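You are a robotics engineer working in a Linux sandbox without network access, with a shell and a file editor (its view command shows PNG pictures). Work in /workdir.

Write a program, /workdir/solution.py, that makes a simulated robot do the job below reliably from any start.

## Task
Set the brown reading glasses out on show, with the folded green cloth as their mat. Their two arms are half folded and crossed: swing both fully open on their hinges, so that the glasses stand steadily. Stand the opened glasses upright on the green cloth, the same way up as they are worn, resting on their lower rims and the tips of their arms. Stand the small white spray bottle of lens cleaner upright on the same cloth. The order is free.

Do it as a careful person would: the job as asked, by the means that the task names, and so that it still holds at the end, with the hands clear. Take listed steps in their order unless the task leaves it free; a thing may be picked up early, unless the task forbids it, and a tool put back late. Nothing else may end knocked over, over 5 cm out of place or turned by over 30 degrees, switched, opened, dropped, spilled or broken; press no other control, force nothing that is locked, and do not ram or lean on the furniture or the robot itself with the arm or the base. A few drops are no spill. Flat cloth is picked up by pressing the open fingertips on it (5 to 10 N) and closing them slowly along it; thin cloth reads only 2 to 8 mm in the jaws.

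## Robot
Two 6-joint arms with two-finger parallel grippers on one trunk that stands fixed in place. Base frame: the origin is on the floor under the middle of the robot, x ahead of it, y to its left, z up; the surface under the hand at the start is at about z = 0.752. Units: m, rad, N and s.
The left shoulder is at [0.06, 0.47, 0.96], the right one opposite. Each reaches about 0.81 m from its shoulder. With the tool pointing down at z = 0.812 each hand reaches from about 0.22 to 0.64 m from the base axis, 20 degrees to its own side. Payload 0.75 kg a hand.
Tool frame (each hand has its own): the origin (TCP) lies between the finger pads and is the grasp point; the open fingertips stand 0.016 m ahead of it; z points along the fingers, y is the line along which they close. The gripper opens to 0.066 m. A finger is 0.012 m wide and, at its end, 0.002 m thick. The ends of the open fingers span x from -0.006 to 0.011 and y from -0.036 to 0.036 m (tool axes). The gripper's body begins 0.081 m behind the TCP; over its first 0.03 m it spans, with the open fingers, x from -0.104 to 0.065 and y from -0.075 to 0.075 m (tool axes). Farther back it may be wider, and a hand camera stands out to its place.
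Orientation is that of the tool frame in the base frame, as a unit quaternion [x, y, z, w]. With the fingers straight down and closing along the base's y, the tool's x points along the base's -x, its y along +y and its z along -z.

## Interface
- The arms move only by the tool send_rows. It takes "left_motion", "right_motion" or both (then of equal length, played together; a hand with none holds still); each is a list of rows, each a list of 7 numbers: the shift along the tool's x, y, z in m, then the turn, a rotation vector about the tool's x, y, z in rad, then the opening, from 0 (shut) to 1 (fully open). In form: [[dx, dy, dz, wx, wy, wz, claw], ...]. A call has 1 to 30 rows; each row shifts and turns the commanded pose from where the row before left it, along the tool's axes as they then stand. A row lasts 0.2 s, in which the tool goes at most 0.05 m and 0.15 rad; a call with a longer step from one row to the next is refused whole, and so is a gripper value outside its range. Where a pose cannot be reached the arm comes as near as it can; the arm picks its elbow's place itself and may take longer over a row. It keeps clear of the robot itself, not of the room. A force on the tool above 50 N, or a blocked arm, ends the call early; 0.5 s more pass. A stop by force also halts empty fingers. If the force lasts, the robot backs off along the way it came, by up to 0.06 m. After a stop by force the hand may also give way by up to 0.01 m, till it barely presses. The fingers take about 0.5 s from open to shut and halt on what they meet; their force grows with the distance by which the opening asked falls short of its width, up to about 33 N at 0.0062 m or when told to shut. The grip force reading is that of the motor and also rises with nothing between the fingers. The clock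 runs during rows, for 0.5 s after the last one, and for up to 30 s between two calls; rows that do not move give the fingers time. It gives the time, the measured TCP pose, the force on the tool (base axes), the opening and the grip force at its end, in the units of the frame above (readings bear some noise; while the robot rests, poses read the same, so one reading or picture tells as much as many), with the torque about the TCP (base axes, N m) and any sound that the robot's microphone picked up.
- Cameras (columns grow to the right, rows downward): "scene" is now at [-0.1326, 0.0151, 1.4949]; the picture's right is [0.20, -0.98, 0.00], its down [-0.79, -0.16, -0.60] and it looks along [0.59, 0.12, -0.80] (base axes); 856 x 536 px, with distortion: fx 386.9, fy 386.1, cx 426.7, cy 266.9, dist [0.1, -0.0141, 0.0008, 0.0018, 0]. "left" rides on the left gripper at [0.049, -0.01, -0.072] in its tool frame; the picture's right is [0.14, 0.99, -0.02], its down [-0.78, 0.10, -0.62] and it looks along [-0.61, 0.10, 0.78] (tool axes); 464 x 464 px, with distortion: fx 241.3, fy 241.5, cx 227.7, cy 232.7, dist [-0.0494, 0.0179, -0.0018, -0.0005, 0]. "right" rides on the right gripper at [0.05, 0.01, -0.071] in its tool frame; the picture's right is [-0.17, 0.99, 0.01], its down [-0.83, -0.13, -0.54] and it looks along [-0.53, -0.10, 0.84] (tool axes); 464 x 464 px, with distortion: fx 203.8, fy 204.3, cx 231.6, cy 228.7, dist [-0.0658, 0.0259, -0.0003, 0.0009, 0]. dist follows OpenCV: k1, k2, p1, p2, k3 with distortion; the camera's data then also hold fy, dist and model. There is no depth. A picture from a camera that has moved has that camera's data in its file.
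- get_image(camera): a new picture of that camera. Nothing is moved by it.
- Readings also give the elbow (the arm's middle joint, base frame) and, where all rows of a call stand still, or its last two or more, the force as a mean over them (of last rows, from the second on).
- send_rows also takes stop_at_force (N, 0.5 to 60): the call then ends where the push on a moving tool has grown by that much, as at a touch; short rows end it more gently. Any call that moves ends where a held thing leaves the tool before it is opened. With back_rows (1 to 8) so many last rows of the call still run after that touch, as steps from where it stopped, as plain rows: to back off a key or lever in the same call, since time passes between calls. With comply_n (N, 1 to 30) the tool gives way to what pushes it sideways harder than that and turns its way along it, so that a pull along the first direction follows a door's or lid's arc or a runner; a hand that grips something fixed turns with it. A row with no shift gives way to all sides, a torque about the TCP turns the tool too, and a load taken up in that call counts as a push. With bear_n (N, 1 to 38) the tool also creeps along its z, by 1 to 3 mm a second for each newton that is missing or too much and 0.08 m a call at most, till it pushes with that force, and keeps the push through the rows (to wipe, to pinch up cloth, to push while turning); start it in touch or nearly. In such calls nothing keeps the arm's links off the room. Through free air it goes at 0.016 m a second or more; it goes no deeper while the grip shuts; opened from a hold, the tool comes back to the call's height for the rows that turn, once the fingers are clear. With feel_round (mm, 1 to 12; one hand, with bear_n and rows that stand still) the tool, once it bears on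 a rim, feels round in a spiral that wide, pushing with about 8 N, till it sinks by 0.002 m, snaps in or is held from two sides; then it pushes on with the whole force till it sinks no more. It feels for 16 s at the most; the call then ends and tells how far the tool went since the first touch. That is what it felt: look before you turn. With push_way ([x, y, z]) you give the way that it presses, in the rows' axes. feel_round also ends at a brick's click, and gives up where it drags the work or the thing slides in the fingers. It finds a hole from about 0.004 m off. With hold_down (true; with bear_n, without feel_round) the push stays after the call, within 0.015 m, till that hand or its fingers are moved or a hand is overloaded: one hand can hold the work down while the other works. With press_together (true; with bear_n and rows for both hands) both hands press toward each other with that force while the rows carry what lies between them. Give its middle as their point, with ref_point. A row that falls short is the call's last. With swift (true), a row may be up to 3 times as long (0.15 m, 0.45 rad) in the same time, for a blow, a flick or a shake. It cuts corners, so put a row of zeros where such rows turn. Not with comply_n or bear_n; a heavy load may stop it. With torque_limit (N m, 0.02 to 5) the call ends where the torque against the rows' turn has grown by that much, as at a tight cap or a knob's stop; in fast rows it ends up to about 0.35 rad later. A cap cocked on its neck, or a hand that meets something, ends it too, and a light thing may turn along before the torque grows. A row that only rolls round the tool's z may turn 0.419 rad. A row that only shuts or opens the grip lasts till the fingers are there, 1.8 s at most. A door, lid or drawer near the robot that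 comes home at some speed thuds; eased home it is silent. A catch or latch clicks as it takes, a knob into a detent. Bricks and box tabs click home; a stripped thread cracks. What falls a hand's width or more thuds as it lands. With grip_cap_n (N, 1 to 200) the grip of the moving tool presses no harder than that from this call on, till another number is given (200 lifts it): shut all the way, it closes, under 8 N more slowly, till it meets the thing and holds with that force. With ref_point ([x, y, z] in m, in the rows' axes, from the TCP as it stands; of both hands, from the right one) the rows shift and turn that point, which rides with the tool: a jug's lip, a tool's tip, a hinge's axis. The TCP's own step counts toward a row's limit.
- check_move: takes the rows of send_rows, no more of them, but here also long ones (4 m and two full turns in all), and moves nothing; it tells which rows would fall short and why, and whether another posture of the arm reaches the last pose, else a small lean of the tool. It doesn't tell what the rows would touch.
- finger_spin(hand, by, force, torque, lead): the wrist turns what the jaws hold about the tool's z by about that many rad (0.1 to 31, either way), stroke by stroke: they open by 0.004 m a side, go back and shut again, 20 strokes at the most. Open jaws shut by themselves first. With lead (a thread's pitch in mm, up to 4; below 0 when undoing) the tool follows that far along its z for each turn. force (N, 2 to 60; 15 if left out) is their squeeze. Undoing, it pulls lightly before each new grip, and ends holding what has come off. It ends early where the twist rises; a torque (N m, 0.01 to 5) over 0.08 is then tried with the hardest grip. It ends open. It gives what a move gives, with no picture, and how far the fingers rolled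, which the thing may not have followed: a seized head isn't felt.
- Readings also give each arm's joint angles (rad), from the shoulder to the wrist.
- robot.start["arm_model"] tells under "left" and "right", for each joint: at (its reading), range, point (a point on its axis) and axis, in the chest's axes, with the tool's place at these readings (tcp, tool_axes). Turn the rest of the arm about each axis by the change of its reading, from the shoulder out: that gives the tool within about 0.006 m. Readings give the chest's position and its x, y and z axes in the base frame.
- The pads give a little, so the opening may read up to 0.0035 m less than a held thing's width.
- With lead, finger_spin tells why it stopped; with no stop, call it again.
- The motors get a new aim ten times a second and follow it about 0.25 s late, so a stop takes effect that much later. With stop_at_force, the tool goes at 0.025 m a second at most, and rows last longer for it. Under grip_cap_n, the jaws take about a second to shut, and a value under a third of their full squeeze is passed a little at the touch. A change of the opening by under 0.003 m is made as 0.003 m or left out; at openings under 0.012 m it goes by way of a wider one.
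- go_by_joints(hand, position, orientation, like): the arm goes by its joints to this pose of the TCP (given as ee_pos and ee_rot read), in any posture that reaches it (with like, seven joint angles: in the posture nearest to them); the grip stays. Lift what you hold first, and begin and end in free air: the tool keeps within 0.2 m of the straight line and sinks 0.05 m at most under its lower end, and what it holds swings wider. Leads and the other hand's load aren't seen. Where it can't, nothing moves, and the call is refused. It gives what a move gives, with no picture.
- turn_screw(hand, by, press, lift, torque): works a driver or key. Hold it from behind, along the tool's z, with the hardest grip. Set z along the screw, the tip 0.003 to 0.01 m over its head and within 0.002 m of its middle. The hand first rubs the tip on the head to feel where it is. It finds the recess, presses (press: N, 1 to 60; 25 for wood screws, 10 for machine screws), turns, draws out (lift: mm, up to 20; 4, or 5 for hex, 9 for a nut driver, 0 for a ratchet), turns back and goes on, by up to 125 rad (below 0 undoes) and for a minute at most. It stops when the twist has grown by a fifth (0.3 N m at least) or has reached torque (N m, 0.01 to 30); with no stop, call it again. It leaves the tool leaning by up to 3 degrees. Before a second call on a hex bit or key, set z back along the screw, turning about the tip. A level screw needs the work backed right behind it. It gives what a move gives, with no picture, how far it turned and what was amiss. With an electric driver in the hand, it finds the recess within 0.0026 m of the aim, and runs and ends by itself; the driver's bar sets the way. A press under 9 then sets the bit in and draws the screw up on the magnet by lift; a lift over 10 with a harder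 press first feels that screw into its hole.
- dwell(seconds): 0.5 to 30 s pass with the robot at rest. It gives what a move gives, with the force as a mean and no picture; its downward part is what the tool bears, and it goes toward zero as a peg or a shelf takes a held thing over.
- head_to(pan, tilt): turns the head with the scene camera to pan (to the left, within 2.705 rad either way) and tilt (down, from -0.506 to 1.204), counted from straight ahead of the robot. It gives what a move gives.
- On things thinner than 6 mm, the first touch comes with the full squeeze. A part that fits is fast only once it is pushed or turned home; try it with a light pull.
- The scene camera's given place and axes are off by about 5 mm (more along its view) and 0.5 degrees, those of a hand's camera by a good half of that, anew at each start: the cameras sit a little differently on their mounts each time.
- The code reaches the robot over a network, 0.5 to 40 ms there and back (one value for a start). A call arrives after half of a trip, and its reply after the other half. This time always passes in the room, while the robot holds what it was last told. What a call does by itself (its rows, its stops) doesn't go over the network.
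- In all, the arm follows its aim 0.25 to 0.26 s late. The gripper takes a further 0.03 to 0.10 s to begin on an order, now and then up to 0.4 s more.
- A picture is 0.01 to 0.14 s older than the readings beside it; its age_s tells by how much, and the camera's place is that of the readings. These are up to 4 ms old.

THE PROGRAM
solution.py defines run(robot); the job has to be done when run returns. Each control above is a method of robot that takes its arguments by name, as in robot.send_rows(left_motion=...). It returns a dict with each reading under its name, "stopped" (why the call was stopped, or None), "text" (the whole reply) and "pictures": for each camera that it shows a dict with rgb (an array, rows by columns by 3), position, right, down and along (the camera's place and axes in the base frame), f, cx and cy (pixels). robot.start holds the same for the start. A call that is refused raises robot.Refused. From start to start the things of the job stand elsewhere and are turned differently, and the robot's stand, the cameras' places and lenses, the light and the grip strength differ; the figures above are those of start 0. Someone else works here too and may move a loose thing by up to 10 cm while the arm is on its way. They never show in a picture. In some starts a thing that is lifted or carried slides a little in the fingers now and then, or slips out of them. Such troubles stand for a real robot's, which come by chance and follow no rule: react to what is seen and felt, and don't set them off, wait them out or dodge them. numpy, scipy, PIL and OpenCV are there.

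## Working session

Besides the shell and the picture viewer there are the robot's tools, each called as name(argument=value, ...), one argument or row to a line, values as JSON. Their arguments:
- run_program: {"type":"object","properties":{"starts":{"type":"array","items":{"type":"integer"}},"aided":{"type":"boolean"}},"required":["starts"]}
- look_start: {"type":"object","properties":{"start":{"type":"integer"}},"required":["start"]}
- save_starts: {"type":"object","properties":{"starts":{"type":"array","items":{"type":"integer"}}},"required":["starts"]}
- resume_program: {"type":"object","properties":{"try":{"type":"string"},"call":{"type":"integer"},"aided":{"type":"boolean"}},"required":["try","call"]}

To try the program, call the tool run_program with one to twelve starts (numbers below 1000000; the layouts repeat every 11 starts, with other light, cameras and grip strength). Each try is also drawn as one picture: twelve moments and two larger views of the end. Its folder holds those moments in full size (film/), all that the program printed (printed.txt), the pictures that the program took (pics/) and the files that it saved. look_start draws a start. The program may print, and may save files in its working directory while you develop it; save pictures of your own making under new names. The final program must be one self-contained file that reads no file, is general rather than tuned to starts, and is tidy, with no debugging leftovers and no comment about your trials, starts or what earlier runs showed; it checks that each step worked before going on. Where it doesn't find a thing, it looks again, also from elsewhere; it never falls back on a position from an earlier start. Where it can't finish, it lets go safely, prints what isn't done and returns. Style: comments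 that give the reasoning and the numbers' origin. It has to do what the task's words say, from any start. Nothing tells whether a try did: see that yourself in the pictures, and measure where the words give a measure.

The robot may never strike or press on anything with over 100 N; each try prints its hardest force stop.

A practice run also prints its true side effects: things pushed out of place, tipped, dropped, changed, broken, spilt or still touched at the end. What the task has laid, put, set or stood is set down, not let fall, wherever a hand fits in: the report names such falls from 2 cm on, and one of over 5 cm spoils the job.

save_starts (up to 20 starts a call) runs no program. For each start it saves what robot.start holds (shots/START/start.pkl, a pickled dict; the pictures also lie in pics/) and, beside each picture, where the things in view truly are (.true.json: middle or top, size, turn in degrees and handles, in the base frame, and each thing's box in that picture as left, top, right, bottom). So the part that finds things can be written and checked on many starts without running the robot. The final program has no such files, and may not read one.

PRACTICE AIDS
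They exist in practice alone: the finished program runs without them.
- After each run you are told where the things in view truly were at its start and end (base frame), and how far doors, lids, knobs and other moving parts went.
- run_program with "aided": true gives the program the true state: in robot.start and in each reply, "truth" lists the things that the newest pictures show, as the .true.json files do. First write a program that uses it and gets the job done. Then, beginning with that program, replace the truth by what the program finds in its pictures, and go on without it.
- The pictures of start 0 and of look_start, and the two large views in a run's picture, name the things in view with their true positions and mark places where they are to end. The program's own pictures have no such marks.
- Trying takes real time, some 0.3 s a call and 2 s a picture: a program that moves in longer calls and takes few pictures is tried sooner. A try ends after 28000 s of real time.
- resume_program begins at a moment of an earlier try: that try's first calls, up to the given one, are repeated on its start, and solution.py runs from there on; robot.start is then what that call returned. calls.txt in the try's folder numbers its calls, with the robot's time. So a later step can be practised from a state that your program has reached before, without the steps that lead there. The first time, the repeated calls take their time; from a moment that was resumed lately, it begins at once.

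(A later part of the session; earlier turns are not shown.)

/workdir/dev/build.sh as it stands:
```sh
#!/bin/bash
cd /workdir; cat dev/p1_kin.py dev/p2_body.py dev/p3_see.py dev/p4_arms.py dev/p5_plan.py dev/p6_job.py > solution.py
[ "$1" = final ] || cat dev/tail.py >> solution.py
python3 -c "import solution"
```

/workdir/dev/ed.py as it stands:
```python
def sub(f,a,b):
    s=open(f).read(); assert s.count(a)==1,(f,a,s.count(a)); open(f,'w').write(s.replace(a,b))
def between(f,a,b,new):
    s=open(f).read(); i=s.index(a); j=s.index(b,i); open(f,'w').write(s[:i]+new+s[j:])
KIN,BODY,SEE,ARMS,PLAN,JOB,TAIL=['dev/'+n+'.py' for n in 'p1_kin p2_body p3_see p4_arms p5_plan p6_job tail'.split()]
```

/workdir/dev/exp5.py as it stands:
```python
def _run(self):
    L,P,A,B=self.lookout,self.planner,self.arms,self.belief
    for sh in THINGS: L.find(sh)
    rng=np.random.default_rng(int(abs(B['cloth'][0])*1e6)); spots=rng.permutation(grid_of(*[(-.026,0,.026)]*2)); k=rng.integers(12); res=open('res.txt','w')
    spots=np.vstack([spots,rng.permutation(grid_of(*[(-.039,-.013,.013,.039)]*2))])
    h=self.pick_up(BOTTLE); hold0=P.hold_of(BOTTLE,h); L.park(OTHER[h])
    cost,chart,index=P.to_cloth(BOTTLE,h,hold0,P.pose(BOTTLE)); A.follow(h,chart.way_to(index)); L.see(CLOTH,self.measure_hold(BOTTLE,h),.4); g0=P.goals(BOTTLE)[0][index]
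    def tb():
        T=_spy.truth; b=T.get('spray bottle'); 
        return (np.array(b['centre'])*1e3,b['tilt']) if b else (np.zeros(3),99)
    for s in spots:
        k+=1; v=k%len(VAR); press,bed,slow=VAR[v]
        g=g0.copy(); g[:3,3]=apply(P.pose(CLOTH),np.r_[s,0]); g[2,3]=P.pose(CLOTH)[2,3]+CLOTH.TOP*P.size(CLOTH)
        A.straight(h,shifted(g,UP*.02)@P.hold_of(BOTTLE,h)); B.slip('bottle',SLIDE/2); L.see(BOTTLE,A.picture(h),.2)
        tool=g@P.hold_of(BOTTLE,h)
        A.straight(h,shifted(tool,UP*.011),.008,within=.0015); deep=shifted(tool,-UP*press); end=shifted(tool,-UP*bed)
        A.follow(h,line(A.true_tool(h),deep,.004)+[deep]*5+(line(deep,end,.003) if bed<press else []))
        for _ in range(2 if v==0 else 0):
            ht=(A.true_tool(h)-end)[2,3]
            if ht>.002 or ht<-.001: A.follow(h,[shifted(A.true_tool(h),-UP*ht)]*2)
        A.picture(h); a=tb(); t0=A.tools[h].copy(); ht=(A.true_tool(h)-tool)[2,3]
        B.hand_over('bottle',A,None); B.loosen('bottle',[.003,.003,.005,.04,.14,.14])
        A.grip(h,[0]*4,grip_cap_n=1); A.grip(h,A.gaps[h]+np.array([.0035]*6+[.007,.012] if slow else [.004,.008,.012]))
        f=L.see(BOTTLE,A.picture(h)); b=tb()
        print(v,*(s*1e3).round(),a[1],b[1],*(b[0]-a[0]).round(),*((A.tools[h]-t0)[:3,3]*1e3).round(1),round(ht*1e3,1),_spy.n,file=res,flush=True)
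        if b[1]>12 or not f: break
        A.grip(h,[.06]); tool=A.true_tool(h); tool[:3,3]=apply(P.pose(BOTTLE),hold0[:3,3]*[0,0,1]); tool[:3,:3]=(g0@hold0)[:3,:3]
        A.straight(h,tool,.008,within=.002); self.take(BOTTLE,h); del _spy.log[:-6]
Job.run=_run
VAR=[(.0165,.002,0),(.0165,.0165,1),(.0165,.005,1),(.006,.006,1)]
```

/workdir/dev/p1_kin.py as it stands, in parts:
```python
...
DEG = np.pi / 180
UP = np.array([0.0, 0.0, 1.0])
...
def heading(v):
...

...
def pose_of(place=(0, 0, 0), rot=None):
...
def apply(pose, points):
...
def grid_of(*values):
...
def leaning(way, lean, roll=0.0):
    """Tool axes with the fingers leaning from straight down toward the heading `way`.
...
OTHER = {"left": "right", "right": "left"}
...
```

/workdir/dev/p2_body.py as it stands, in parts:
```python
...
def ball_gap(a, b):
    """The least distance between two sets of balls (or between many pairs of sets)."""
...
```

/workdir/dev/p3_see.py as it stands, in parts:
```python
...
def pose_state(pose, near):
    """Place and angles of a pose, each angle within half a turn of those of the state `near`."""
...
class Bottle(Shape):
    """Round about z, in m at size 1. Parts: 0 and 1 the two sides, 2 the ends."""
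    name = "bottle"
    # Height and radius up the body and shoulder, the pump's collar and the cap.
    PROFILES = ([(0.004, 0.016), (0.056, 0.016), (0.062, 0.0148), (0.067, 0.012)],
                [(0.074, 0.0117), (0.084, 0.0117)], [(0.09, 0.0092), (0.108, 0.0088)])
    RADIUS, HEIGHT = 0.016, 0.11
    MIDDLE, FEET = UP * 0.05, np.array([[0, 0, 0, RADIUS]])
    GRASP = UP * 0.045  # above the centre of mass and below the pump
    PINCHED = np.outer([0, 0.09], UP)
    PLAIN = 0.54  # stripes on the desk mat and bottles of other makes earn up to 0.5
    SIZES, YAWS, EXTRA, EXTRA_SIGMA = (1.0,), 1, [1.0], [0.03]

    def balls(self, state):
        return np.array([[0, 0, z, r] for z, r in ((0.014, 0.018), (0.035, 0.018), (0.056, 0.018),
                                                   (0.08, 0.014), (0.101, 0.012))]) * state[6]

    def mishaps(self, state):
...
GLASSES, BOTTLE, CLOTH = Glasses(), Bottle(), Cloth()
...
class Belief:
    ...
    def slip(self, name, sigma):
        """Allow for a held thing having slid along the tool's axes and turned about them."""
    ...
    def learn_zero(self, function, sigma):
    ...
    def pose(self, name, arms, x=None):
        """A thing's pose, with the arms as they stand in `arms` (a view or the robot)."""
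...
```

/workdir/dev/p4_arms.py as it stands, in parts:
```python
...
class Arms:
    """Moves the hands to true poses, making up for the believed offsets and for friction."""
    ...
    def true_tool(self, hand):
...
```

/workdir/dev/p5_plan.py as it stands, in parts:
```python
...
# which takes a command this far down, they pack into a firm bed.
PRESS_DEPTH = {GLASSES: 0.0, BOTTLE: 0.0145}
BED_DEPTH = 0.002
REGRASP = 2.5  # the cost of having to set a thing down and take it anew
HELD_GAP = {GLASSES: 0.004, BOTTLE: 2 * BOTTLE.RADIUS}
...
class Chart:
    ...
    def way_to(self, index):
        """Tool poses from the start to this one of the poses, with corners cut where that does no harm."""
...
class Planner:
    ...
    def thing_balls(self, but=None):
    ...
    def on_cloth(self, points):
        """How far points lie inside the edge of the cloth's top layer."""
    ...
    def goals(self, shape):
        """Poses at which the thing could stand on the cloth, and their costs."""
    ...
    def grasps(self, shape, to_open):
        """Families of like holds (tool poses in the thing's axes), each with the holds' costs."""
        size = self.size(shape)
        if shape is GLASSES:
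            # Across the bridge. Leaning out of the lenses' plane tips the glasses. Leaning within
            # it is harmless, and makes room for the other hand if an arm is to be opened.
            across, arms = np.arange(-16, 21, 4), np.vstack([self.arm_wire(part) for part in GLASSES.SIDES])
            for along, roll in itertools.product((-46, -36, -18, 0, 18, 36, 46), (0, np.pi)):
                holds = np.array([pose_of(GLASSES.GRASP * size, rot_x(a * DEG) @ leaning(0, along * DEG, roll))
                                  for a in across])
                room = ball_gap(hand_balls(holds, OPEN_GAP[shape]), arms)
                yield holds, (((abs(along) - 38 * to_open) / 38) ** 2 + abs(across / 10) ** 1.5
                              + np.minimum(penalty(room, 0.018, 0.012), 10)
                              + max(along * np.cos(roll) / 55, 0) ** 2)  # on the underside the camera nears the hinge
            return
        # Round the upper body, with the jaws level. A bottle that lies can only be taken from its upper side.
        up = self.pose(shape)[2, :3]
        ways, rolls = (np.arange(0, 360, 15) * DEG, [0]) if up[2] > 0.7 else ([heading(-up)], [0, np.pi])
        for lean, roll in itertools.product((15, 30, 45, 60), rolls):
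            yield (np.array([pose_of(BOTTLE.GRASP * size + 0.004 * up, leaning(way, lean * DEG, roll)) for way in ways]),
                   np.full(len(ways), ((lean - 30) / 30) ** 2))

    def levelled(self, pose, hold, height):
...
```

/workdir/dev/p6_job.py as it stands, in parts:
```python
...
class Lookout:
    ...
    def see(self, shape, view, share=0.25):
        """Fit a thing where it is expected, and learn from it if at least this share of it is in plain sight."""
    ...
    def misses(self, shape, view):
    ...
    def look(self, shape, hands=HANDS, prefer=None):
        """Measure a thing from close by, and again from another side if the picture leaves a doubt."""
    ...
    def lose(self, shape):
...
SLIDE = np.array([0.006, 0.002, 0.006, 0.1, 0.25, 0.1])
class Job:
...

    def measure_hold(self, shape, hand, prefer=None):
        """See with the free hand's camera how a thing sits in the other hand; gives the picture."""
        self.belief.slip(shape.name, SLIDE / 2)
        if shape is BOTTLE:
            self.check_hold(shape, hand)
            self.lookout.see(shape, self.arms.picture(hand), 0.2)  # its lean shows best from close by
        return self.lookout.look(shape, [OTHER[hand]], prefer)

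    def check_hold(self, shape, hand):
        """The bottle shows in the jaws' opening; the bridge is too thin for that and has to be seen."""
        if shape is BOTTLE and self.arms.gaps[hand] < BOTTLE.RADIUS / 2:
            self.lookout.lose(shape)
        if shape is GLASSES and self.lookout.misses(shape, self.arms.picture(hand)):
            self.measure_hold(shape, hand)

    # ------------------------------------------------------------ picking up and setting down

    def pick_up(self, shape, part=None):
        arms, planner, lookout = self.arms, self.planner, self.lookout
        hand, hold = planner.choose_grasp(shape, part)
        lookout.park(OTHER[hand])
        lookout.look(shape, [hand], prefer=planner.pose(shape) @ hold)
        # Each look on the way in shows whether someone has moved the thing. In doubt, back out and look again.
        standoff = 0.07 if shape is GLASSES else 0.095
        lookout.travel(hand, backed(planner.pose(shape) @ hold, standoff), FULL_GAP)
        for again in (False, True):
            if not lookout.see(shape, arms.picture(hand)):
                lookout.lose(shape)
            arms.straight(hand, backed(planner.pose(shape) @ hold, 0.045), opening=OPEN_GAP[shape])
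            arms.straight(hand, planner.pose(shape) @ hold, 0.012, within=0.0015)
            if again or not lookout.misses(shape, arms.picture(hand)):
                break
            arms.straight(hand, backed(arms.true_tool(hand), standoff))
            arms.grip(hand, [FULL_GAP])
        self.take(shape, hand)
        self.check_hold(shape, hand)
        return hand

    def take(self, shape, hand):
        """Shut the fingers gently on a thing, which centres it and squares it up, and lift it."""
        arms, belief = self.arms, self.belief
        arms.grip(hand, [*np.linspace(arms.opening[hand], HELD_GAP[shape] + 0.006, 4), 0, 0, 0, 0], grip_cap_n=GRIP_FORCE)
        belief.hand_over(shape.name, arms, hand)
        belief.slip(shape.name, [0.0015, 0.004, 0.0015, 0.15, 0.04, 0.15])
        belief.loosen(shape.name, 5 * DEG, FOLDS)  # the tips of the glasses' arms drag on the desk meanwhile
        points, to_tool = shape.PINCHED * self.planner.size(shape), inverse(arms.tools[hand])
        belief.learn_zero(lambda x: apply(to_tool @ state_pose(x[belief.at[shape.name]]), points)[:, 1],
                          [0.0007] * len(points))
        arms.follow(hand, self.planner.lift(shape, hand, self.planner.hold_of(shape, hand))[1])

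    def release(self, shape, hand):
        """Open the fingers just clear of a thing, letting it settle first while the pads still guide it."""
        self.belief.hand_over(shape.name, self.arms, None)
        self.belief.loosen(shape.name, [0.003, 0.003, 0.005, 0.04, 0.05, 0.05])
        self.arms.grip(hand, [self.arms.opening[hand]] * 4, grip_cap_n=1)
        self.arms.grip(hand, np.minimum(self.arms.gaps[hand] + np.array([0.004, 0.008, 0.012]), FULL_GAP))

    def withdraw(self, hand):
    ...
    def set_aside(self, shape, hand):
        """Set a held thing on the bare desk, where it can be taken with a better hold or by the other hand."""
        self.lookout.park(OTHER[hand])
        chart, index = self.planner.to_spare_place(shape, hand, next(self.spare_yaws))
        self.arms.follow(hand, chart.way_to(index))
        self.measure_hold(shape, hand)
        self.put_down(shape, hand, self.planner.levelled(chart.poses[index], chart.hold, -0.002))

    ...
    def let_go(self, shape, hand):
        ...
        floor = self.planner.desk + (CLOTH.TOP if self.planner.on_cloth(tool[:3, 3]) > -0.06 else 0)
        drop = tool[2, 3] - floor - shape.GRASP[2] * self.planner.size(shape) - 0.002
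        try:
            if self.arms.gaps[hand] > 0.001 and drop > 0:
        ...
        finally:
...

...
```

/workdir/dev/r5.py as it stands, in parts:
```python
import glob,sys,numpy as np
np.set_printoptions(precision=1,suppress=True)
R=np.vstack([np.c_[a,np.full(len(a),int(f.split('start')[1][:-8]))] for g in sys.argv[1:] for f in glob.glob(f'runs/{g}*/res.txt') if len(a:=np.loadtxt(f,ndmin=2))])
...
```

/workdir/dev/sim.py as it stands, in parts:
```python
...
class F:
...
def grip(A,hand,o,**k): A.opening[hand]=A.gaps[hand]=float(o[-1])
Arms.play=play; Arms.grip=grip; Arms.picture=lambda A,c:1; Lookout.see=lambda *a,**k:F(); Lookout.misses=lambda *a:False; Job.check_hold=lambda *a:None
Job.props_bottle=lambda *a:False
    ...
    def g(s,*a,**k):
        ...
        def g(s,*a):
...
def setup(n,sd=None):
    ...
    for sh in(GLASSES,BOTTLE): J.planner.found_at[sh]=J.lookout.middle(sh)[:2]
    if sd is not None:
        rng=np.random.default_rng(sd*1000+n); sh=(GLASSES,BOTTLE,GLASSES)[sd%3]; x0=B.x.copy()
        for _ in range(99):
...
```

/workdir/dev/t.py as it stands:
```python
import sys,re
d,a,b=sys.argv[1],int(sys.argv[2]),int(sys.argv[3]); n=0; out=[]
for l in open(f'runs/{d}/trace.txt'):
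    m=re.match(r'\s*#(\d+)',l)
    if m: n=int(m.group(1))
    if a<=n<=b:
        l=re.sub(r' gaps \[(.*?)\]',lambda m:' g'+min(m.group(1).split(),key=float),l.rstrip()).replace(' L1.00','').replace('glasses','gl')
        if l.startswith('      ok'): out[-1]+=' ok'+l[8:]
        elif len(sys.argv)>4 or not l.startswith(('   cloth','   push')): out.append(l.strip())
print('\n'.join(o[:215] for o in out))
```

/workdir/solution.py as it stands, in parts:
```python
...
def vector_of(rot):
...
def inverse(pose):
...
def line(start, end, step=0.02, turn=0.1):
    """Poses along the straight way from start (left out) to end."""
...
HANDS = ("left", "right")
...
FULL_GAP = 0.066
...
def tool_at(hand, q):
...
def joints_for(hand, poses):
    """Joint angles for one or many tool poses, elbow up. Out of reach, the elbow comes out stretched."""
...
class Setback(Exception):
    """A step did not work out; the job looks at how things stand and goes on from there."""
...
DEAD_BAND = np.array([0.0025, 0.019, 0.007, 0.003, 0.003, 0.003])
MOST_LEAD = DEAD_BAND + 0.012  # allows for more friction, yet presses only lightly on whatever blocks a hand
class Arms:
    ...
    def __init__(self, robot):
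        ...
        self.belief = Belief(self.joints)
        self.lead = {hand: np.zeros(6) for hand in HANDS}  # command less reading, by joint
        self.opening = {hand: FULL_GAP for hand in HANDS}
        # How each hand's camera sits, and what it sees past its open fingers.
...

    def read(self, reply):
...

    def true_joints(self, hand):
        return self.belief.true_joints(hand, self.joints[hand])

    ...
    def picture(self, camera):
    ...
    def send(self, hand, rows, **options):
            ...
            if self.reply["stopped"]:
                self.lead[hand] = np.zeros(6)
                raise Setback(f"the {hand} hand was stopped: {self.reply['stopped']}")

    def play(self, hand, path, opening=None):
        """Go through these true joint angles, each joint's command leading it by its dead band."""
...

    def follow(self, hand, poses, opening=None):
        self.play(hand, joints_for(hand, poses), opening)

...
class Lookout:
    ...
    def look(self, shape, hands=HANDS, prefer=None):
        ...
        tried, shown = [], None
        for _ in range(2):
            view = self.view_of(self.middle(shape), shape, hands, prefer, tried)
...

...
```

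```bash
cd /workdir && python3 - <<'E'
exec(open('dev/ed.py').read())
sub(ARMS,'''        self.lead = {hand: np.zeros(6) for hand in HANDS}  # command less reading, by joint
''','''        self.aim = {hand: self.reading(hand) for hand in HANDS}  # the joint angles that the motors strive for
''')
sub(ARMS,'''    def true_joints(self, hand):
''','''    def reading(self, hand):
        """The joint angles that go with the tool's pose as it is read."""
        return joints_for(hand, self.tools[hand])

    def true_joints(self, hand):
''')
sub(ARMS,'self.lead[hand] = np.zeros(6)','self.aim[hand] = self.reading(hand)')
between(ARMS,'    def play(','    def follow(','''    def rows_to(self, hand, aim):
        """Rows that take a hand's command on to these joint angles."""
        start = tool_at(hand, self.aim[hand])
        poses = line(start, tool_at(hand, aim), 0.048, 0.145)  # just within a row's limits
        steps = [inverse(a) @ b for a, b in zip([start] + poses, poses)]
        self.aim[hand] = aim
        return [[*step[:3, 3].tolist(), *vector_of(step[:3, :3]).tolist(), self.opening[hand] / FULL_GAP] for step in steps]

    def play(self, hand, path, opening=None):
        """Go through these true joint angles, each joint's command leading it by its dead band."""
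        if opening is not None:
            self.opening[hand] = opening
        start = resting = self.reading(hand)
        lead, rows = np.clip(self.aim[hand] - start, -MOST_LEAD, MOST_LEAD), []
        for true in path:
            q = 2 * true - self.belief.true_joints(hand, true)
            way = np.sign(q - resting) * (abs(q - resting) > 0.002)
            # A joint that goes on a little the same way keeps the lead that it has shown to need.
            needed = np.where(abs(q - start) < 0.03, np.maximum(way * lead, DEAD_BAND), DEAD_BAND)
            lead, resting = np.where(way, way * needed, lead), np.where(way, q, resting)
            rows += self.rows_to(hand, resting + lead)
        self.send(hand, rows)
        miss = inverse(self.tools[hand]) @ tool_at(hand, self.aim[hand])
        if np.linalg.norm(miss[:3, 3]) > 0.045 or np.linalg.norm(vector_of(miss[:3, :3])) > 0.2:
            raise Setback(f"the {hand} hand fell short of its aim")
        lag = resting - self.reading(hand)
        if abs(resting - start)[:3].max() > 0.15 and abs(lag).max() < 0.03:
            self.aim[hand] -= lag  # after a long move, a small lag is a change of sag and not a strain in the joints

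    def ease(self, hand):
        """Take back the lead, under which a hand would creep on by some millimetres."""
        lead = np.clip(self.aim[hand] - self.reading(hand), -DEAD_BAND, DEAD_BAND)
        self.send(hand, self.rows_to(hand, self.aim[hand] - lead))

''')
s=open('dev/exp5.py').read()
s=s.replace("for _ in range(2 if v==0 else 0):","for _ in range(2):").replace("        A.picture(h); a=tb()","        if v: A.ease(h)\n        A.picture(h); a=tb()").replace("within=.002); self.take","within=.0015); A.ease(h); self.take")
s=s.replace("VAR=[(.0165,.002,0),(.0165,.0165,1),(.0165,.005,1),(.006,.006,1)]","VAR=[(.0165,.002,0),(.0165,.004,1),(.004,.004,1)]").replace("(-.039,-.013,.013,.039)]*2))","(-.013,0,.013)]*2))")
open('dev/exp5.py','w').write(s)
E
dev/build.sh && cat dev/exp5.py >> solution.py
```

```text
(no output)
```

run_program(
  starts=[100,4,107,104,109],
  aided=true,
)

```text
start 100: the program ran to its end; ended at 405 s after 333 calls; force stops 0; side effects: spray is still touched; picture: runs/032_start100/film.png
truly, at the start (base frame, m): reading glasses left temple middle [0.477, -0.121, 0.814], turned to 34.7 degrees (shut 84.0, open 0.0); reading glasses right temple middle [0.484, -0.152, 0.814], turned to 41.7 degrees (shut 88.0, open 0.0); reading glasses middle [0.555, -0.14, 0.816], turned 90.0 degrees; folded cleaning cloth middle [0.39, 0.196, 0.801]; spray bottle middle [0.594, 0.129, 0.836], turned -115.0 degrees; spray cap middle [0.594, 0.129, 0.895], turned -115.0 degrees; spray pump middle [0.594, 0.129, 0.844], turned -115.0 degrees; cleaner lid middle [0.609, -0.429, 0.889], turned to -0.0 degrees (shut 0.0, open 98.0); cleaner start button middle [0.546, -0.494, 0.879], slid to -0.0 (shut 0.0, open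 0.002); ultrasonic cleaner middle [0.598, -0.43, 0.835], turned -89.0 degrees; lens brush middle [0.659, -0.195, 0.799], turned -18.0 degrees
truly, at the end (base frame, m): reading glasses left temple middle [0.477, -0.121, 0.814], turned to 34.7 degrees (shut 84.0, open 0.0); reading glasses right temple middle [0.484, -0.152, 0.814], turned to 41.7 degrees (shut 88.0, open 0.0); reading glasses middle [0.555, -0.14, 0.816], turned 90.0 degrees; folded cleaning cloth middle [0.392, 0.194, 0.8]; spray bottle middle [0.39, 0.205, 0.874], turned -132.0 degrees; spray pump middle [0.39, 0.205, 0.882], turned -132.0 degrees; spray cap middle [0.389, 0.205, 0.934], turned -132.0 degrees; spray button middle [0.389, 0.204, 0.936], slid to -0.0 (shut 0.0, open 0.004); blue glasses case middle [0.717, 0.234, 0.803], turned -97.0 degrees; grey sunglasses middle [0.724, 0.232, 0.809], turned -98.0 degrees; blue glasses case lid middle [0.772, 0.227, 0.842], turned to 100.0 degrees (shut 0.0, open 100.0); lens brush middle [0.659, -0.195, 0.799], turned -18.0 degrees
truly, parts that move: reading glasses left temple turns from 84 (shut) to 0 (open) degrees: 34.7 at the start, 34.7 to 34.7 on the way, 34.7 at the end; reading glasses right temple turns from 88 (shut) to 0 (open) degrees: 41.7 at the start, 41.7 to 41.7 on the way, 41.7 at the end; cleaner lid turns from 0 (shut) to 98 (open) degrees: -0 at the start, -0 to -0 on the way, -0 at the end; cleaner start button slides from 0 (shut) to 2 (open) mm: -0 at the start, -0 to -0 on the way, -0 at the end; thumb stick turns from 0 (shut) to 20 (open) degrees: 0 at the start, 0 to 0 on the way, 0 at the end; grey sunglasses left temple turns from 84 (shut) to 0 (open) degrees: 83.5 at the start, 83.5 to 83.5 on the way, 83.5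 at the end; blue glasses case lid turns from 0 (shut) to 100 (open) degrees: 100 at the start, 100 to 100 on the way, 100 at the end; spray button slides from 0 (shut) to 4 (open) mm: -0 at the start, -0 to -0 on the way, -0 at the end
TRUE feet [-230 -308 -184 -319] z 1 tilt [0 -1] fold [34.7 41.7] bottle tilt 1 in 57
cpu 25 desk 0.7961 [-0.4 -0.5 0.6 1.0 -0.2 0.1] [1.3 0.2 -0.1 -3.4 1.0 2.8]

start 4: the program ran to its end; ended at 397 s after 317 calls; force stops 0; side effects: spray is still touched; picture: runs/032_start4/film.png
truly, at the start (base frame, m): reading glasses left temple middle [0.576, -0.081, 0.811], turned to 34.7 degrees (shut 84.0, open 0.0); reading glasses right temple middle [0.603, -0.07, 0.811], turned to 40.7 degrees (shut 88.0, open 0.0); reading glasses middle [0.577, -0.009, 0.812], turned -166.0 degrees; folded cleaning cloth middle [0.348, 0.046, 0.798]; spray bottle middle [0.627, 0.13, 0.834], turned -114.0 degrees; spray cap middle [0.627, 0.13, 0.894], turned -114.0 degrees; spray pump middle [0.627, 0.13, 0.842], turned -114.0 degrees
truly, at the end (base frame, m): reading glasses left temple middle [0.576, -0.081, 0.811], turned to 34.7 degrees (shut 84.0, open 0.0); reading glasses right temple middle [0.603, -0.07, 0.811], turned to 40.7 degrees (shut 88.0, open 0.0); reading glasses middle [0.577, -0.009, 0.812], turned -166.0 degrees; folded cleaning cloth middle [0.348, 0.045, 0.797]; spray bottle middle [0.347, 0.067, 0.871], turned -94.0 degrees; spray pump middle [0.346, 0.068, 0.879], turned -94.0 degrees; spray cap middle [0.344, 0.069, 0.931], turned -94.0 degrees; spray button middle [0.344, 0.069, 0.934], slid to -0.0 (shut 0.0, open 0.004); lens brush middle [0.663, -0.201, 0.796], turned 31.0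 degrees; cleaner lid middle [0.626, -0.441, 0.887], turned to -0.0 degrees (shut 0.0, open 98.0); ultrasonic cleaner middle [0.614, -0.44, 0.834], turned -91.0 degrees
truly, parts that move: reading glasses left temple turns from 84 (shut) to 0 (open) degrees: 34.7 at the start, 34.7 to 34.7 on the way, 34.7 at the end; reading glasses right temple turns from 88 (shut) to 0 (open) degrees: 40.7 at the start, 40.7 to 40.7 on the way, 40.7 at the end; cleaner start button slides from 0 (shut) to 2 (open) mm: -0 at the start, -0 to -0 on the way, -0 at the end; cleaner lid turns from 0 (shut) to 98 (open) degrees: -0 at the start, -0 to -0 on the way, -0 at the end; thumb stick turns from 0 (shut) to 20 (open) degrees: 0 at the start, 0 to 0 on the way, 0 at the end; blue glasses case lid turns from 0 (shut) to 100 (open) degrees: 100 at the start, 100 to 100 on the way, 100 at the end; grey sunglasses right temple turns from 88 (shut) to 0 (open) degrees: 88.4 at the start, 88.4 to 88.4 on the way, 88.4 at the end; grey sunglasses left temple turns from 84 (shut) to 0 (open) degrees: 83.5 at the start, 83.5 to 83.5 on the way, 83.5 at the end
TRUE feet [-99 -137 -201 -267] z 3 tilt [0 0] fold [34.7 40.7] bottle tilt 3 in 66
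cpu 24 desk 0.7916 [2.8 -0.2 -0.0 -7.2 1.7 -0.3] [0.9 0.3 -0.3 -2.7 0.8 -1.9]

start 107: the program ran to its end; ended at 405 s after 323 calls; force stops 0; side effects: spray is still touched; picture: runs/032_start107/film.png
truly, at the start (base frame, m): reading glasses left temple middle [0.687, -0.247, 0.823], turned to 36.1 degrees (shut 84.0, open 0.0); reading glasses right temple middle [0.708, -0.231, 0.823], turned to 42.0 degrees (shut 88.0, open 0.0); reading glasses middle [0.671, -0.178, 0.823], turned -154.0 degrees; folded cleaning cloth middle [0.41, -0.047, 0.81]; spray bottle middle [0.644, -0.068, 0.846], turned -122.0 degrees; spray cap middle [0.644, -0.068, 0.905], turned -122.0 degrees; spray pump middle [0.644, -0.068, 0.854], turned -122.0 degrees; grey sunglasses middle [0.752, 0.052, 0.819], turned -96.0 degrees; blue glasses case middle [0.744, 0.053, 0.812], turned -94.0 degrees
truly, at the end (base frame, m): reading glasses left temple middle [0.687, -0.247, 0.823], turned to 36.1 degrees (shut 84.0, open 0.0); reading glasses right temple middle [0.708, -0.231, 0.823], turned to 42.0 degrees (shut 88.0, open 0.0); reading glasses middle [0.671, -0.178, 0.823], turned -154.0 degrees; folded cleaning cloth middle [0.411, -0.046, 0.809]; spray bottle middle [0.393, -0.04, 0.879], turned -132.0 degrees; spray pump middle [0.393, -0.04, 0.888], turned -132.0 degrees; spray cap middle [0.392, -0.041, 0.939], turned -132.0 degrees; spray button middle [0.392, -0.041, 0.942], slid to -0.0 (shut 0.0, open 0.004); grey sunglasses middle [0.752, 0.052, 0.819], turned -96.0 degrees; blue glasses case middle [0.744, 0.053, 0.812], turned -94.0 degrees; blue glasses case lid middle [0.8, 0.049, 0.852], turned to 100.0 degrees (shut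 0.0, open 100.0); black glasses case middle [0.831, 0.246, 0.818], turned -76.0 degrees; silver sunglasses middle [0.71, 0.408, 0.82], turned -78.0 degrees; brown glasses case middle [0.702, 0.406, 0.812], turned -79.0 degrees; black sunglasses middle [0.84, 0.245, 0.824], turned -78.0 degrees
truly, parts that move: reading glasses left temple turns from 84 (shut) to 0 (open) degrees: 36.1 at the start, 36.1 to 36.1 on the way, 36.1 at the end; reading glasses right temple turns from 88 (shut) to 0 (open) degrees: 42 at the start, 42 to 42 on the way, 42 at the end; blue glasses case lid turns from 0 (shut) to 100 (open) degrees: 100 at the start, 100 to 100 on the way, 100 at the end; thumb stick turns from 0 (shut) to 20 (open) degrees: 0 at the start, 0 to 0 on the way, 0 at the end; lower controller button slides from 0 (shut) to 2 (open) mm: -0 at the start, -0 to -0 on the way, -0 at the end; upper controller button slides from 0 (shut) to 2 (open) mm: -0 at the start, -0 to -0 on the way, -0 at the end; spray button slides from 0 (shut) to 4 (open) mm: -0 at the start, -0 to -0 on the way, -0 at the end; grey sunglasses left temple turns from 84 (shut) to 0 (open) degrees: 83.5 at the start, 83.5 to 83.5 on the way, 83.5 at the end
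TRUE feet [-142 -141 -279 -277] z 4 tilt [0 0] fold [36.1 42.0] bottle tilt 1 in 54
cpu 24 desk 0.8013 [-1.1 -0.3 0.7 2.2 -1.2 -0.9] [-1.4 0.1 -0.3 3.1 1.1 1.3]

start 104: the program ran to its end; ended at 118 s after 73 calls; force stops 0; side effects: spray/cap is still touched; picture: runs/032_start104/film.png
truly, at the start (base frame, m): reading glasses left temple middle [0.501, 0.019, 0.777], turned to 36.3 degrees (shut 84.0, open 0.0); reading glasses right temple middle [0.507, -0.006, 0.777], turned to 41.8 degrees (shut 88.0, open 0.0); reading glasses middle [0.572, 0.007, 0.778], turned 93.0 degrees; folded cleaning cloth middle [0.348, 0.244, 0.764]; spray bottle middle [0.594, 0.134, 0.797], turned -110.0 degrees; spray cap middle [0.594, 0.134, 0.854], turned -110.0 degrees; spray pump middle [0.594, 0.134, 0.805], turned -110.0 degrees; grey sunglasses middle [0.722, 0.235, 0.772], turned -103.0 degrees; blue glasses case middle [0.716, 0.237, 0.766], turned -102.0 degrees; blue glasses case lid middle [0.767, 0.226, 0.803], turned to 100.0 degrees (shut 0.0, open 100.0)
truly, at the end (base frame, m): reading glasses left temple middle [0.501, 0.019, 0.777], turned to 36.3 degrees (shut 84.0, open 0.0); reading glasses right temple middle [0.507, -0.006, 0.777], turned to 41.8 degrees (shut 88.0, open 0.0); reading glasses middle [0.572, 0.007, 0.778], turned 93.0 degrees; folded cleaning cloth middle [0.344, 0.241, 0.763]; spray bottle middle [0.318, 0.251, 0.805], turned -110.0 degrees; spray pump middle [0.317, 0.249, 0.812], turned -110.0 degrees; spray cap middle [0.312, 0.241, 0.86], turned -110.0 degrees; spray button middle [0.312, 0.24, 0.863], slid to -0.0 (shut 0.0, open 0.004); blue glasses case middle [0.716, 0.237, 0.766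], turned -102.0 degrees; game controller middle [0.704, -0.066, 0.78], turned -116.0 degrees; grey sunglasses middle [0.722, 0.235, 0.772], turned -103.0 degrees; lens brush middle [0.604, -0.222, 0.762], turned -12.0 degrees; blue glasses case lid middle [0.767, 0.226, 0.803], turned to 100.0 degrees (shut 0.0, open 100.0)
truly, parts that move: reading glasses left temple turns from 84 (shut) to 0 (open) degrees: 36.3 at the start, 36.3 to 36.3 on the way, 36.3 at the end; reading glasses right temple turns from 88 (shut) to 0 (open) degrees: 41.8 at the start, 41.8 to 41.8 on the way, 41.8 at the end; blue glasses case lid turns from 0 (shut) to 100 (open) degrees: 100 at the start, 100 to 100 on the way, 100 at the end; cleaner start button slides from 0 (shut) to 2 (open) mm: -0 at the start, -0 to -0 on the way, -0 at the end; cleaner lid turns from 0 (shut) to 98 (open) degrees: -0 at the start, -0 to -0 on the way, -0 at the end; thumb stick turns from 0 (shut) to 20 (open) degrees: 0 at the start, 0 to 0 on the way, 0 at the end; spray button slides from 0 (shut) to 4 (open) mm: -0 at the start, -0 to -0 on the way, -0 at the end; grey sunglasses right temple turns from 88 (shut) to 0 (open) degrees: 88.5 at the start, 88.5 to 88.5 on the way, 88.5 at the end
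TRUE feet [-180 -195 -88 -211] z 2 tilt [0 0] fold [36.3 41.8] bottle tilt 12 in 38
cpu 13 desk 0.7562 [0.4 -0.1 -0.1 -0.3 0.8 -2.7] [-1.1 -0.4 0.6 3.2 -1.1 4.9]

start 109: the program ran to its end; ended at 422 s after 333 calls; force stops 0; side effects: spray is still touched; picture: runs/032_start109/film.png
truly, at the start (base frame, m): reading glasses left temple middle [0.536, 0.04, 0.715], turned to 35.6 degrees (shut 84.0, open 0.0); reading glasses right temple middle [0.525, 0.064, 0.715], turned to 41.4 degrees (shut 88.0, open 0.0); reading glasses middle [0.465, 0.04, 0.716], turned -77.0 degrees; folded cleaning cloth middle [0.261, 0.277, 0.702]; spray bottle middle [0.501, 0.154, 0.733], turned -91.0 degrees; refill cap middle [0.601, -0.676, 0.783], turned -75.0 degrees; funnel middle [0.493, -0.698, 0.717], turned -42.0 degrees; refill cap middle [0.5, -0.527, 0.784], turned -112.0 degrees; empty refill bottle middle [0.601, -0.676, 0.74], turned -75.0 degrees; measuring jug middle [0.554, -0.848, 0.76], turned -85.0 degrees; refill bottle middle [0.5, -0.527, 0.741], turned -112.0 degrees; ultrasonic cleaner plug middle [0.724, -0.671, 0.767], turned -85.0 degrees; spray cap middle [0.501, 0.154, 0.786], turned -91.0 degrees; ultrasonic cleaner cord middle [0.628, -0.565, 0.701]; spray pump middle [0.501, 0.154, 0.74], turned -91.0 degrees; cleaner start button middle [0.483, -0.378, 0.771], slid to -0.0 (shut 0.0, open 0.001)
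truly, at the end (base frame, m): reading glasses left temple middle [0.536, 0.04, 0.715], turned to 35.6 degrees (shut 84.0, open 0.0); reading glasses right temple middle [0.525, 0.064, 0.715], turned to 41.4 degrees (shut 88.0, open 0.0); reading glasses middle [0.465, 0.04, 0.716], turned -77.0 degrees; folded cleaning cloth middle [0.268, 0.273, 0.701]; spray bottle middle [0.264, 0.266, 0.772], turned -145.0 degrees; spray pump middle [0.264, 0.266, 0.779], turned -145.0 degrees; spray cap middle [0.264, 0.266, 0.825], turned -145.0 degrees; spray button middle [0.264, 0.266, 0.827], slid to -0.0 (shut 0.0, open 0.004); blue glasses case middle [0.597, 0.27, 0.704], turned -93.0 degrees; grey sunglasses middle [0.604, 0.269, 0.71], turned -94.0 degrees; blue glasses case lid middle [0.646, 0.267, 0.739], turned to 100.0 degrees (shut 0.0, open 100.0); brown glasses case middle [0.54, 0.58, 0.704], turned -72.0 degrees; silver sunglasses middle [0.547, 0.582, 0.71], turned -71.0 degrees; black glasses case middle [0.666, 0.442, 0.709], turned -83.0 degrees
truly, parts that move: reading glasses left temple turns from 84 (shut) to 0 (open) degrees: 35.6 at the start, 35.6 to 35.6 on the way, 35.6 at the end; reading glasses right temple turns from 88 (shut) to 0 (open) degrees: 41.4 at the start, 41.4 to 41.4 on the way, 41.4 at the end; cleaner start button slides from 0 (shut) to 1 (open) mm: -0 at the start, -0 to -0 on the way, -0 at the end; cleaner lid turns from 0 (shut) to 98 (open) degrees: -0 at the start, -0 to -0 on the way, -0 at the end; brown glasses case lid turns from 0 (shut) to 94 (open) degrees: 94 at the start, 94 to 94 on the way, 94 at the end; silver sunglasses left temple turns from 84 (shut) to 0 (open) degrees: 83.5 at the start, 83.5 to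 83.5 on the way, 83.5 at the end; blue glasses case lid turns from 0 (shut) to 100 (open) degrees: 100 at the start, 100 to 100 on the way, 100 at the end; spray button slides from 0 (shut) to 4 (open) mm: -0 at the start, -0 to -0 on the way, -0 at the end
#180 !! ["left hand out of reach, approached as far as the arm can: row 1 (row 1: the arm would meet the robot's body; short by 0.004 m and 0.017 rad)"]
TRUE feet [-264 -195 -308 -188] z 2 tilt [0 0] fold [35.6 41.4] bottle tilt 0 in 54
cpu 24 desk 0.693 [0.2 -0.1 0.2 -0.7 -1.0 3.5] [-0.5 -0.3 0.2 2.3 -0.7 -0.8]
```

```bash
cd /workdir; sed -i 's/suppress=True/suppress=True,linewidth=200/' dev/r5.py; python3 dev/r5.py 032
```

```text
0 n 25 falls [] tilt [ 2 10  7  3  0  2  0  0  0  0  0  0  1] move [2.2 3.8] dz [-6.  -5.6 -2.   0. ] hand [1.  2.1] 1.2 ht [-2.6 -1.8 -0.4]
1 n 25 falls [] tilt [ 0 16  6  2  1] move [1.4 3.2] dz [-7. -4.  0.  1.] hand [0.5 1.6] 0.1 ht [-4.5 -3.3 -2.1]
2 n 25 falls [] tilt [3 9 4 4 4 0 1] move [2.  4.8] dz [-1.  0.  1.  3.] hand [0.6 1.3] 0.0 ht [-4.8 -3.7 -3. ]
[  0.  -26.  -26.    1.    5.   -3.    4.   -1.    1.    0.3   2.8  -2.4  82.  107. ]
[ 2.   0.   0.   1.   6.  -4.   0.  -1.  -0.6 -0.4 -0.7 -3.4 92.   4. ]
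[  0.   26.  -26.    1.    5.   -3.    1.   -2.    0.7  -0.4   1.3  -1.9 107.    4. ]
[  0.  -26.    0.    9.   12.    3.    2.    1.   -1.   -0.5  -2.4  -1.1  72.  104. ]
inner [ 2 17 14  9  5  2  1  0  0  0  0  0  1] outer [ 3 18  3]
```

```bash
cd /workdir && python3 dev/t.py 032_start104 56 73 | cut -c1-170; awk '($1>=58)' runs/032_start104/moves.txt | sed -E 's/ other.*//' | cut -c1-200; cat runs/032_*/res.txt | awk '{print $4}' | sort -n | uniq -c | tr '\n' ' '
```

```text
#62 l:bottle sup 0.53 seen 0.59 sur 4.6 L0.84 [0.73 0.63 0.06] g17.9
#72 l:bottle sup 0.31 seen 0.70 sur 1.1 L0.00 [0.49 0.12 0.23] g27.3
TRUE feet [-180 -195 -88 -211] z 2 tilt [0 0] fold [36.3 41.8] bottle tilt 12 in 38
cpu 13 desk 0.7562 [0.4 -0.1 -0.1 -0.3 0.8 -2.7] [-1.1 -0.4 0.6 3.2 -1.1 4.9]
58 100.0 left 1 [0.3208, 0.2677, 0.8119] [1.086, 0.312, 0.0, 2.389, -1.286, 0.791, 2.463] F [0.1, -1.4, -1.7] gap 0.0603 0.1
59 103.1 left 8 [0.3208, 0.2683, 0.8118] [1.084, 0.312, 0.0, 2.389, -1.283, 0.791, 2.457] F [0.6, -3.4, -0.4] gap 0.0298 12.3
60 104.2 left 3 [0.321, 0.2677, 0.8373] [1.075, 0.215, 0.0, 2.386, -1.189, 0.805, 2.318] F [-2.5, 1.9, -11.1] gap 0.0298 12.3
61 105.6 left 2 [0.3506, 0.2641, 0.8343] [0.998, 0.269, 0.0, 2.306, -1.203, 0.791, 2.251] F [-7.6, 10.9, 6.2] gap 0.0179 12.7
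63 106.7 left 2 [0.3526, 0.262, 0.8311] [0.998, 0.284, 0.0, 2.306, -1.239, 0.784, 2.29] F [2.7, 0.7, 17.8] gap 0.0176 12.7
64 107.6 left 2 [0.3525, 0.2622, 0.8307] [0.998, 0.286, 0.0, 2.307, -1.243, 0.785, 2.302] F [3.8, -0.1, 21.8] gap 0.0176 12.4
65 108.5 left 2 [0.3512, 0.2634, 0.8298] [1.002, 0.286, 0.0, 2.313, -1.246, 0.785, 2.316] F [4.9, -3.4, 25.6] gap 0.0176 13.1
66 109.5 left 2 [0.35, 0.263, 0.8293] [1.005, 0.286, 0.0, 2.313, -1.241, 0.785, 2.299] F [5.2, -0.5, 23.3] gap 0.0176 12.8
67 113.6 left 18 [0.3488, 0.2582, 0.815] [1.011, 0.333, 0.0, 2.306, -1.272, 0.763, 2.363] F [2.1, 2.2, -6.9] gap 0.0148 12.8
68 114.5 left 2 [0.3486, 0.2573, 0.8138] [1.012, 0.339, 0.0, 2.306, -1.283, 0.759, 2.37] F [-1.7, 6.1, 10.3] gap 0.0148 13.0
70 115.8 left 4 [0.3485, 0.2574, 0.8131] [1.012, 0.34, 0.0, 2.306, -1.281, 0.761, 2.37] F [-3.6, 10.8, 11.3] gap 0.0151 3.5
71 117.5 left 3 [0.3476, 0.2568, 0.8114] [1.014, 0.346, 0.0, 2.306, -1.281, 0.759, 2.374] F [-1.0, 2.4, 6.7] gap 0.0273 0.0
     12 0      47 1       8 2       3 3       4 4       1 9 
```

```bash
cd /workdir && python3 - <<'E'
exec(open('dev/ed.py').read())
sub(PLAN,'''PRESS_DEPTH = {GLASSES: 0.0, BOTTLE: 0.0145}
BED_DEPTH = 0.002
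''','''PRESS_DEPTH = {GLASSES: 0.0, BOTTLE: 0.0125}
BED_DEPTH = 0.004  # below the cloth's top: where the bottle neither drops nor springs up as it is let go
''')
sub(PLAN,'''        ways, rolls = (np.arange(0, 360, 15) * DEG, [0]) if up[2] > 0.7 else ([heading(-up)], [0, np.pi])
        for lean, roll in itertools.product((15, 30, 45, 60), rolls):
            yield (np.array([pose_of(BOTTLE.GRASP * size + 0.004 * up, leaning(way, lean * DEG, roll)) for way in ways]),
                   np.full(len(ways), ((lean - 30) / 30) ** 2))
''','''        lying = up[2] < 0.7
        turns = np.arange(-20, 21, 10) if lying else np.arange(0, 360, 15)
        for lean, roll in grid_of((50, 60, 68, 75), (0, np.pi)) if lying else grid_of((15, 30, 45, 60), [0]):
            yield (np.array([pose_of(BOTTLE.GRASP * size + 0.004 * up, leaning(way, lean * DEG, roll))
                             for way in heading(-up) + turns * DEG]), ((lean - 30) / 30) ** 2 + lying * (turns / 20) ** 2)
''')
between(JOB,'    def measure_hold','    # ------------------------------------------------------------ picking up','''    def measure_hold(self, shape, hand, prefer=None):
        """See with the free hand's camera how a thing sits in the other hand; gives the picture."""
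        self.belief.slip(shape.name, SLIDE / 2)
        if shape is BOTTLE:
            self.feel_bottle(hand)
            self.lookout.see(shape, self.arms.picture(hand), 0.2)  # its lean shows best from close by
        return self.lookout.look(shape, [OTHER[hand]], prefer)

    def feel_bottle(self, hand):
        """The jaws' opening tells whether they hold the bottle by its body, by its pump or not at all."""
        belief, size, tool = self.belief, self.planner.size(BOTTLE), self.arms.true_tool(hand)
        share = self.arms.gaps[hand] / (HELD_GAP[BOTTLE] * size)
        if share < 0.25:
            self.lookout.lose(BOTTLE)
        if share < 0.75:
            belief.slip("bottle", SLIDE * [4, 1, 5, 1, 1, 1])
            belief.learn_zero(lambda x: apply(inverse(belief.pose("bottle", self.arms, x)), tool[:3, 3])
                              - BOTTLE.PUMP * size, [0.006, 0.006, 0.012])

''')
sub(SEE,'''    GRASP = UP * 0.045  # above the centre of mass and below the pump
''','''    GRASP, PUMP = UP * 0.045, UP * 0.08  # the grasp is above the centre of mass
''')
sub(JOB,'''        self.take(shape, hand)
        self.check_hold(shape, hand)
        return hand
''','''        self.take(shape, hand)
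        # The bottle shows in the jaws' opening; the bridge is too thin for that and has to be seen.
        if lookout.misses(shape, arms.picture(hand)) if shape is GLASSES else not self.holds_body(hand):
            self.measure_hold(shape, hand)
        return hand

    def holds_body(self, hand):
        return abs(self.arms.gaps[hand] - HELD_GAP[BOTTLE] * self.planner.size(BOTTLE)) < 0.006

    def carry(self, shape, hand, way):
        """If the bottle slides, the fingers catch it by the pump and drag its foot; so feel for that every few steps."""
        gap = self.arms.gaps[hand]
        for leg in np.array_split(way, len(way) // 4 + 1 if shape is BOTTLE else 1):
            self.arms.follow(hand, leg)
            if self.arms.gaps[hand] < gap - 0.004:
                raise Setback(f"the {shape.name} slid in the fingers")
''')
sub(JOB,'''        arms, belief = self.arms, self.belief
        arms.grip(hand, [*np''','''        arms, belief = self.arms, self.belief
        arms.ease(hand)
        arms.grip(hand, [*np''')
sub(JOB,'''        self.arms.grip(hand, [self.arms.opening[hand]] * 4, grip_cap_n=1)
        self.arms.grip(hand, np.minimum(self.arms.gaps[hand] + np.array([0.004, 0.008, 0.012]), FULL_GAP))
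''','''        self.arms.ease(hand)
        self.arms.grip(hand, [self.arms.opening[hand]] * 4, grip_cap_n=1)
        self.arms.grip(hand, np.minimum(self.arms.gaps[hand] + np.array([0.0035] * 6 + [0.007, 0.012]), FULL_GAP))
''')
sub(JOB,'''        self.arms.follow(hand, chart.way_to(index))
        self.measure_hold(shape, hand)
''','''        self.carry(shape, hand, chart.way_to(index))
        self.measure_hold(shape, hand)
''')
sub(JOB,'''        self.arms.follow(hand, chart.way_to(index))
        if not''','''        self.carry(shape, hand, chart.way_to(index))
        if not''')
sub(JOB,'''        drop = tool[2, 3] - floor - shape.GRASP[2] * self.planner.size(shape) - 0.002
''','''        drop = self.planner.pose(shape)[2, 3] - floor - 0.002
''')
s=open('dev/sim.py').read()
s=s.replace("Job.check_hold=lambda *a:None","Job.holds_body=lambda *a:True; Job.feel_bottle=Arms.ease=lambda *a:None")
s=s.replace("    if sd is not None:\n","""    if sd is not None and sd>=100:
        rng=np.random.default_rng(sd*1000+n); P=J.planner; g,c=P.goals(GLASSES); B.x[B.at['glasses']]=np.r_[pose_state(g[rng.choice(np.where(c<.5)[0])],np.zeros(6)),B['glasses'][6],0,0]; b0=B['bottle']
        for _ in range(999):
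            p=b0[:2]+(B['cloth'][:2]-b0[:2])*rng.uniform(.1,1.1)+rng.normal(0,.04,2); B.x[B.at['bottle']]=np.r_[p,b0[2]+.016*b0[6],rng.uniform(-3.14,3.14),0,np.pi/2,b0[6]]; b=P.thing_balls(but=GLASSES); oc=P.on_cloth(b[:,:3])
            if oc[:3].min()>0: B.x[B.at['bottle'][2]]+=.011
            if (oc[:3].min()>0 or oc.max()<-.02) and b[:,0].min()>.22 and ball_gap(b,P.thing_balls(but=BOTTLE))>0: break
    elif sd is not None:
""")
open('dev/sim.py','w').write(s)
E
dev/build.sh; R="r100 r101 r102"; (timeout 550 python3 dev/sim.py h0 $R > /tmp/s0 2>&1 &  timeout 550 python3 dev/sim.py h1 $R > /tmp/s1 2>&1; wait); cat /tmp/s0 /tmp/s1 | grep -c "no hand"; cat /tmp/s0 /tmp/s1 | grep -v "no hand"| cut -c1-200
```

```text
26
0 r102 ok Bl c(1.4) | room -121@c(1.4)
14 r101 ok Bl c(inf) aside Br c(0.3) | plate -20@aside
7 r102 ok Bl c(1.0) | room -96@B
109 r100 ok Bl c(inf) aside Bl c(1.3) | plate -5@aside
109 r101 ok Bl c(inf) aside Bl c(1.3) | plate -25@aside
109 r102 ok Bl c(inf) aside Bl c(1.7) | room -25@aside
12 r101 ok Bl c(inf) aside | plate -60@aside
3 r101 ok Br c(0.9) | plate -13@B
17 r100 ok Bl c(0.8) | room -113@c(0.8)
17 r102 ok Bl c(0.7) | room -113@c(0.7)
```

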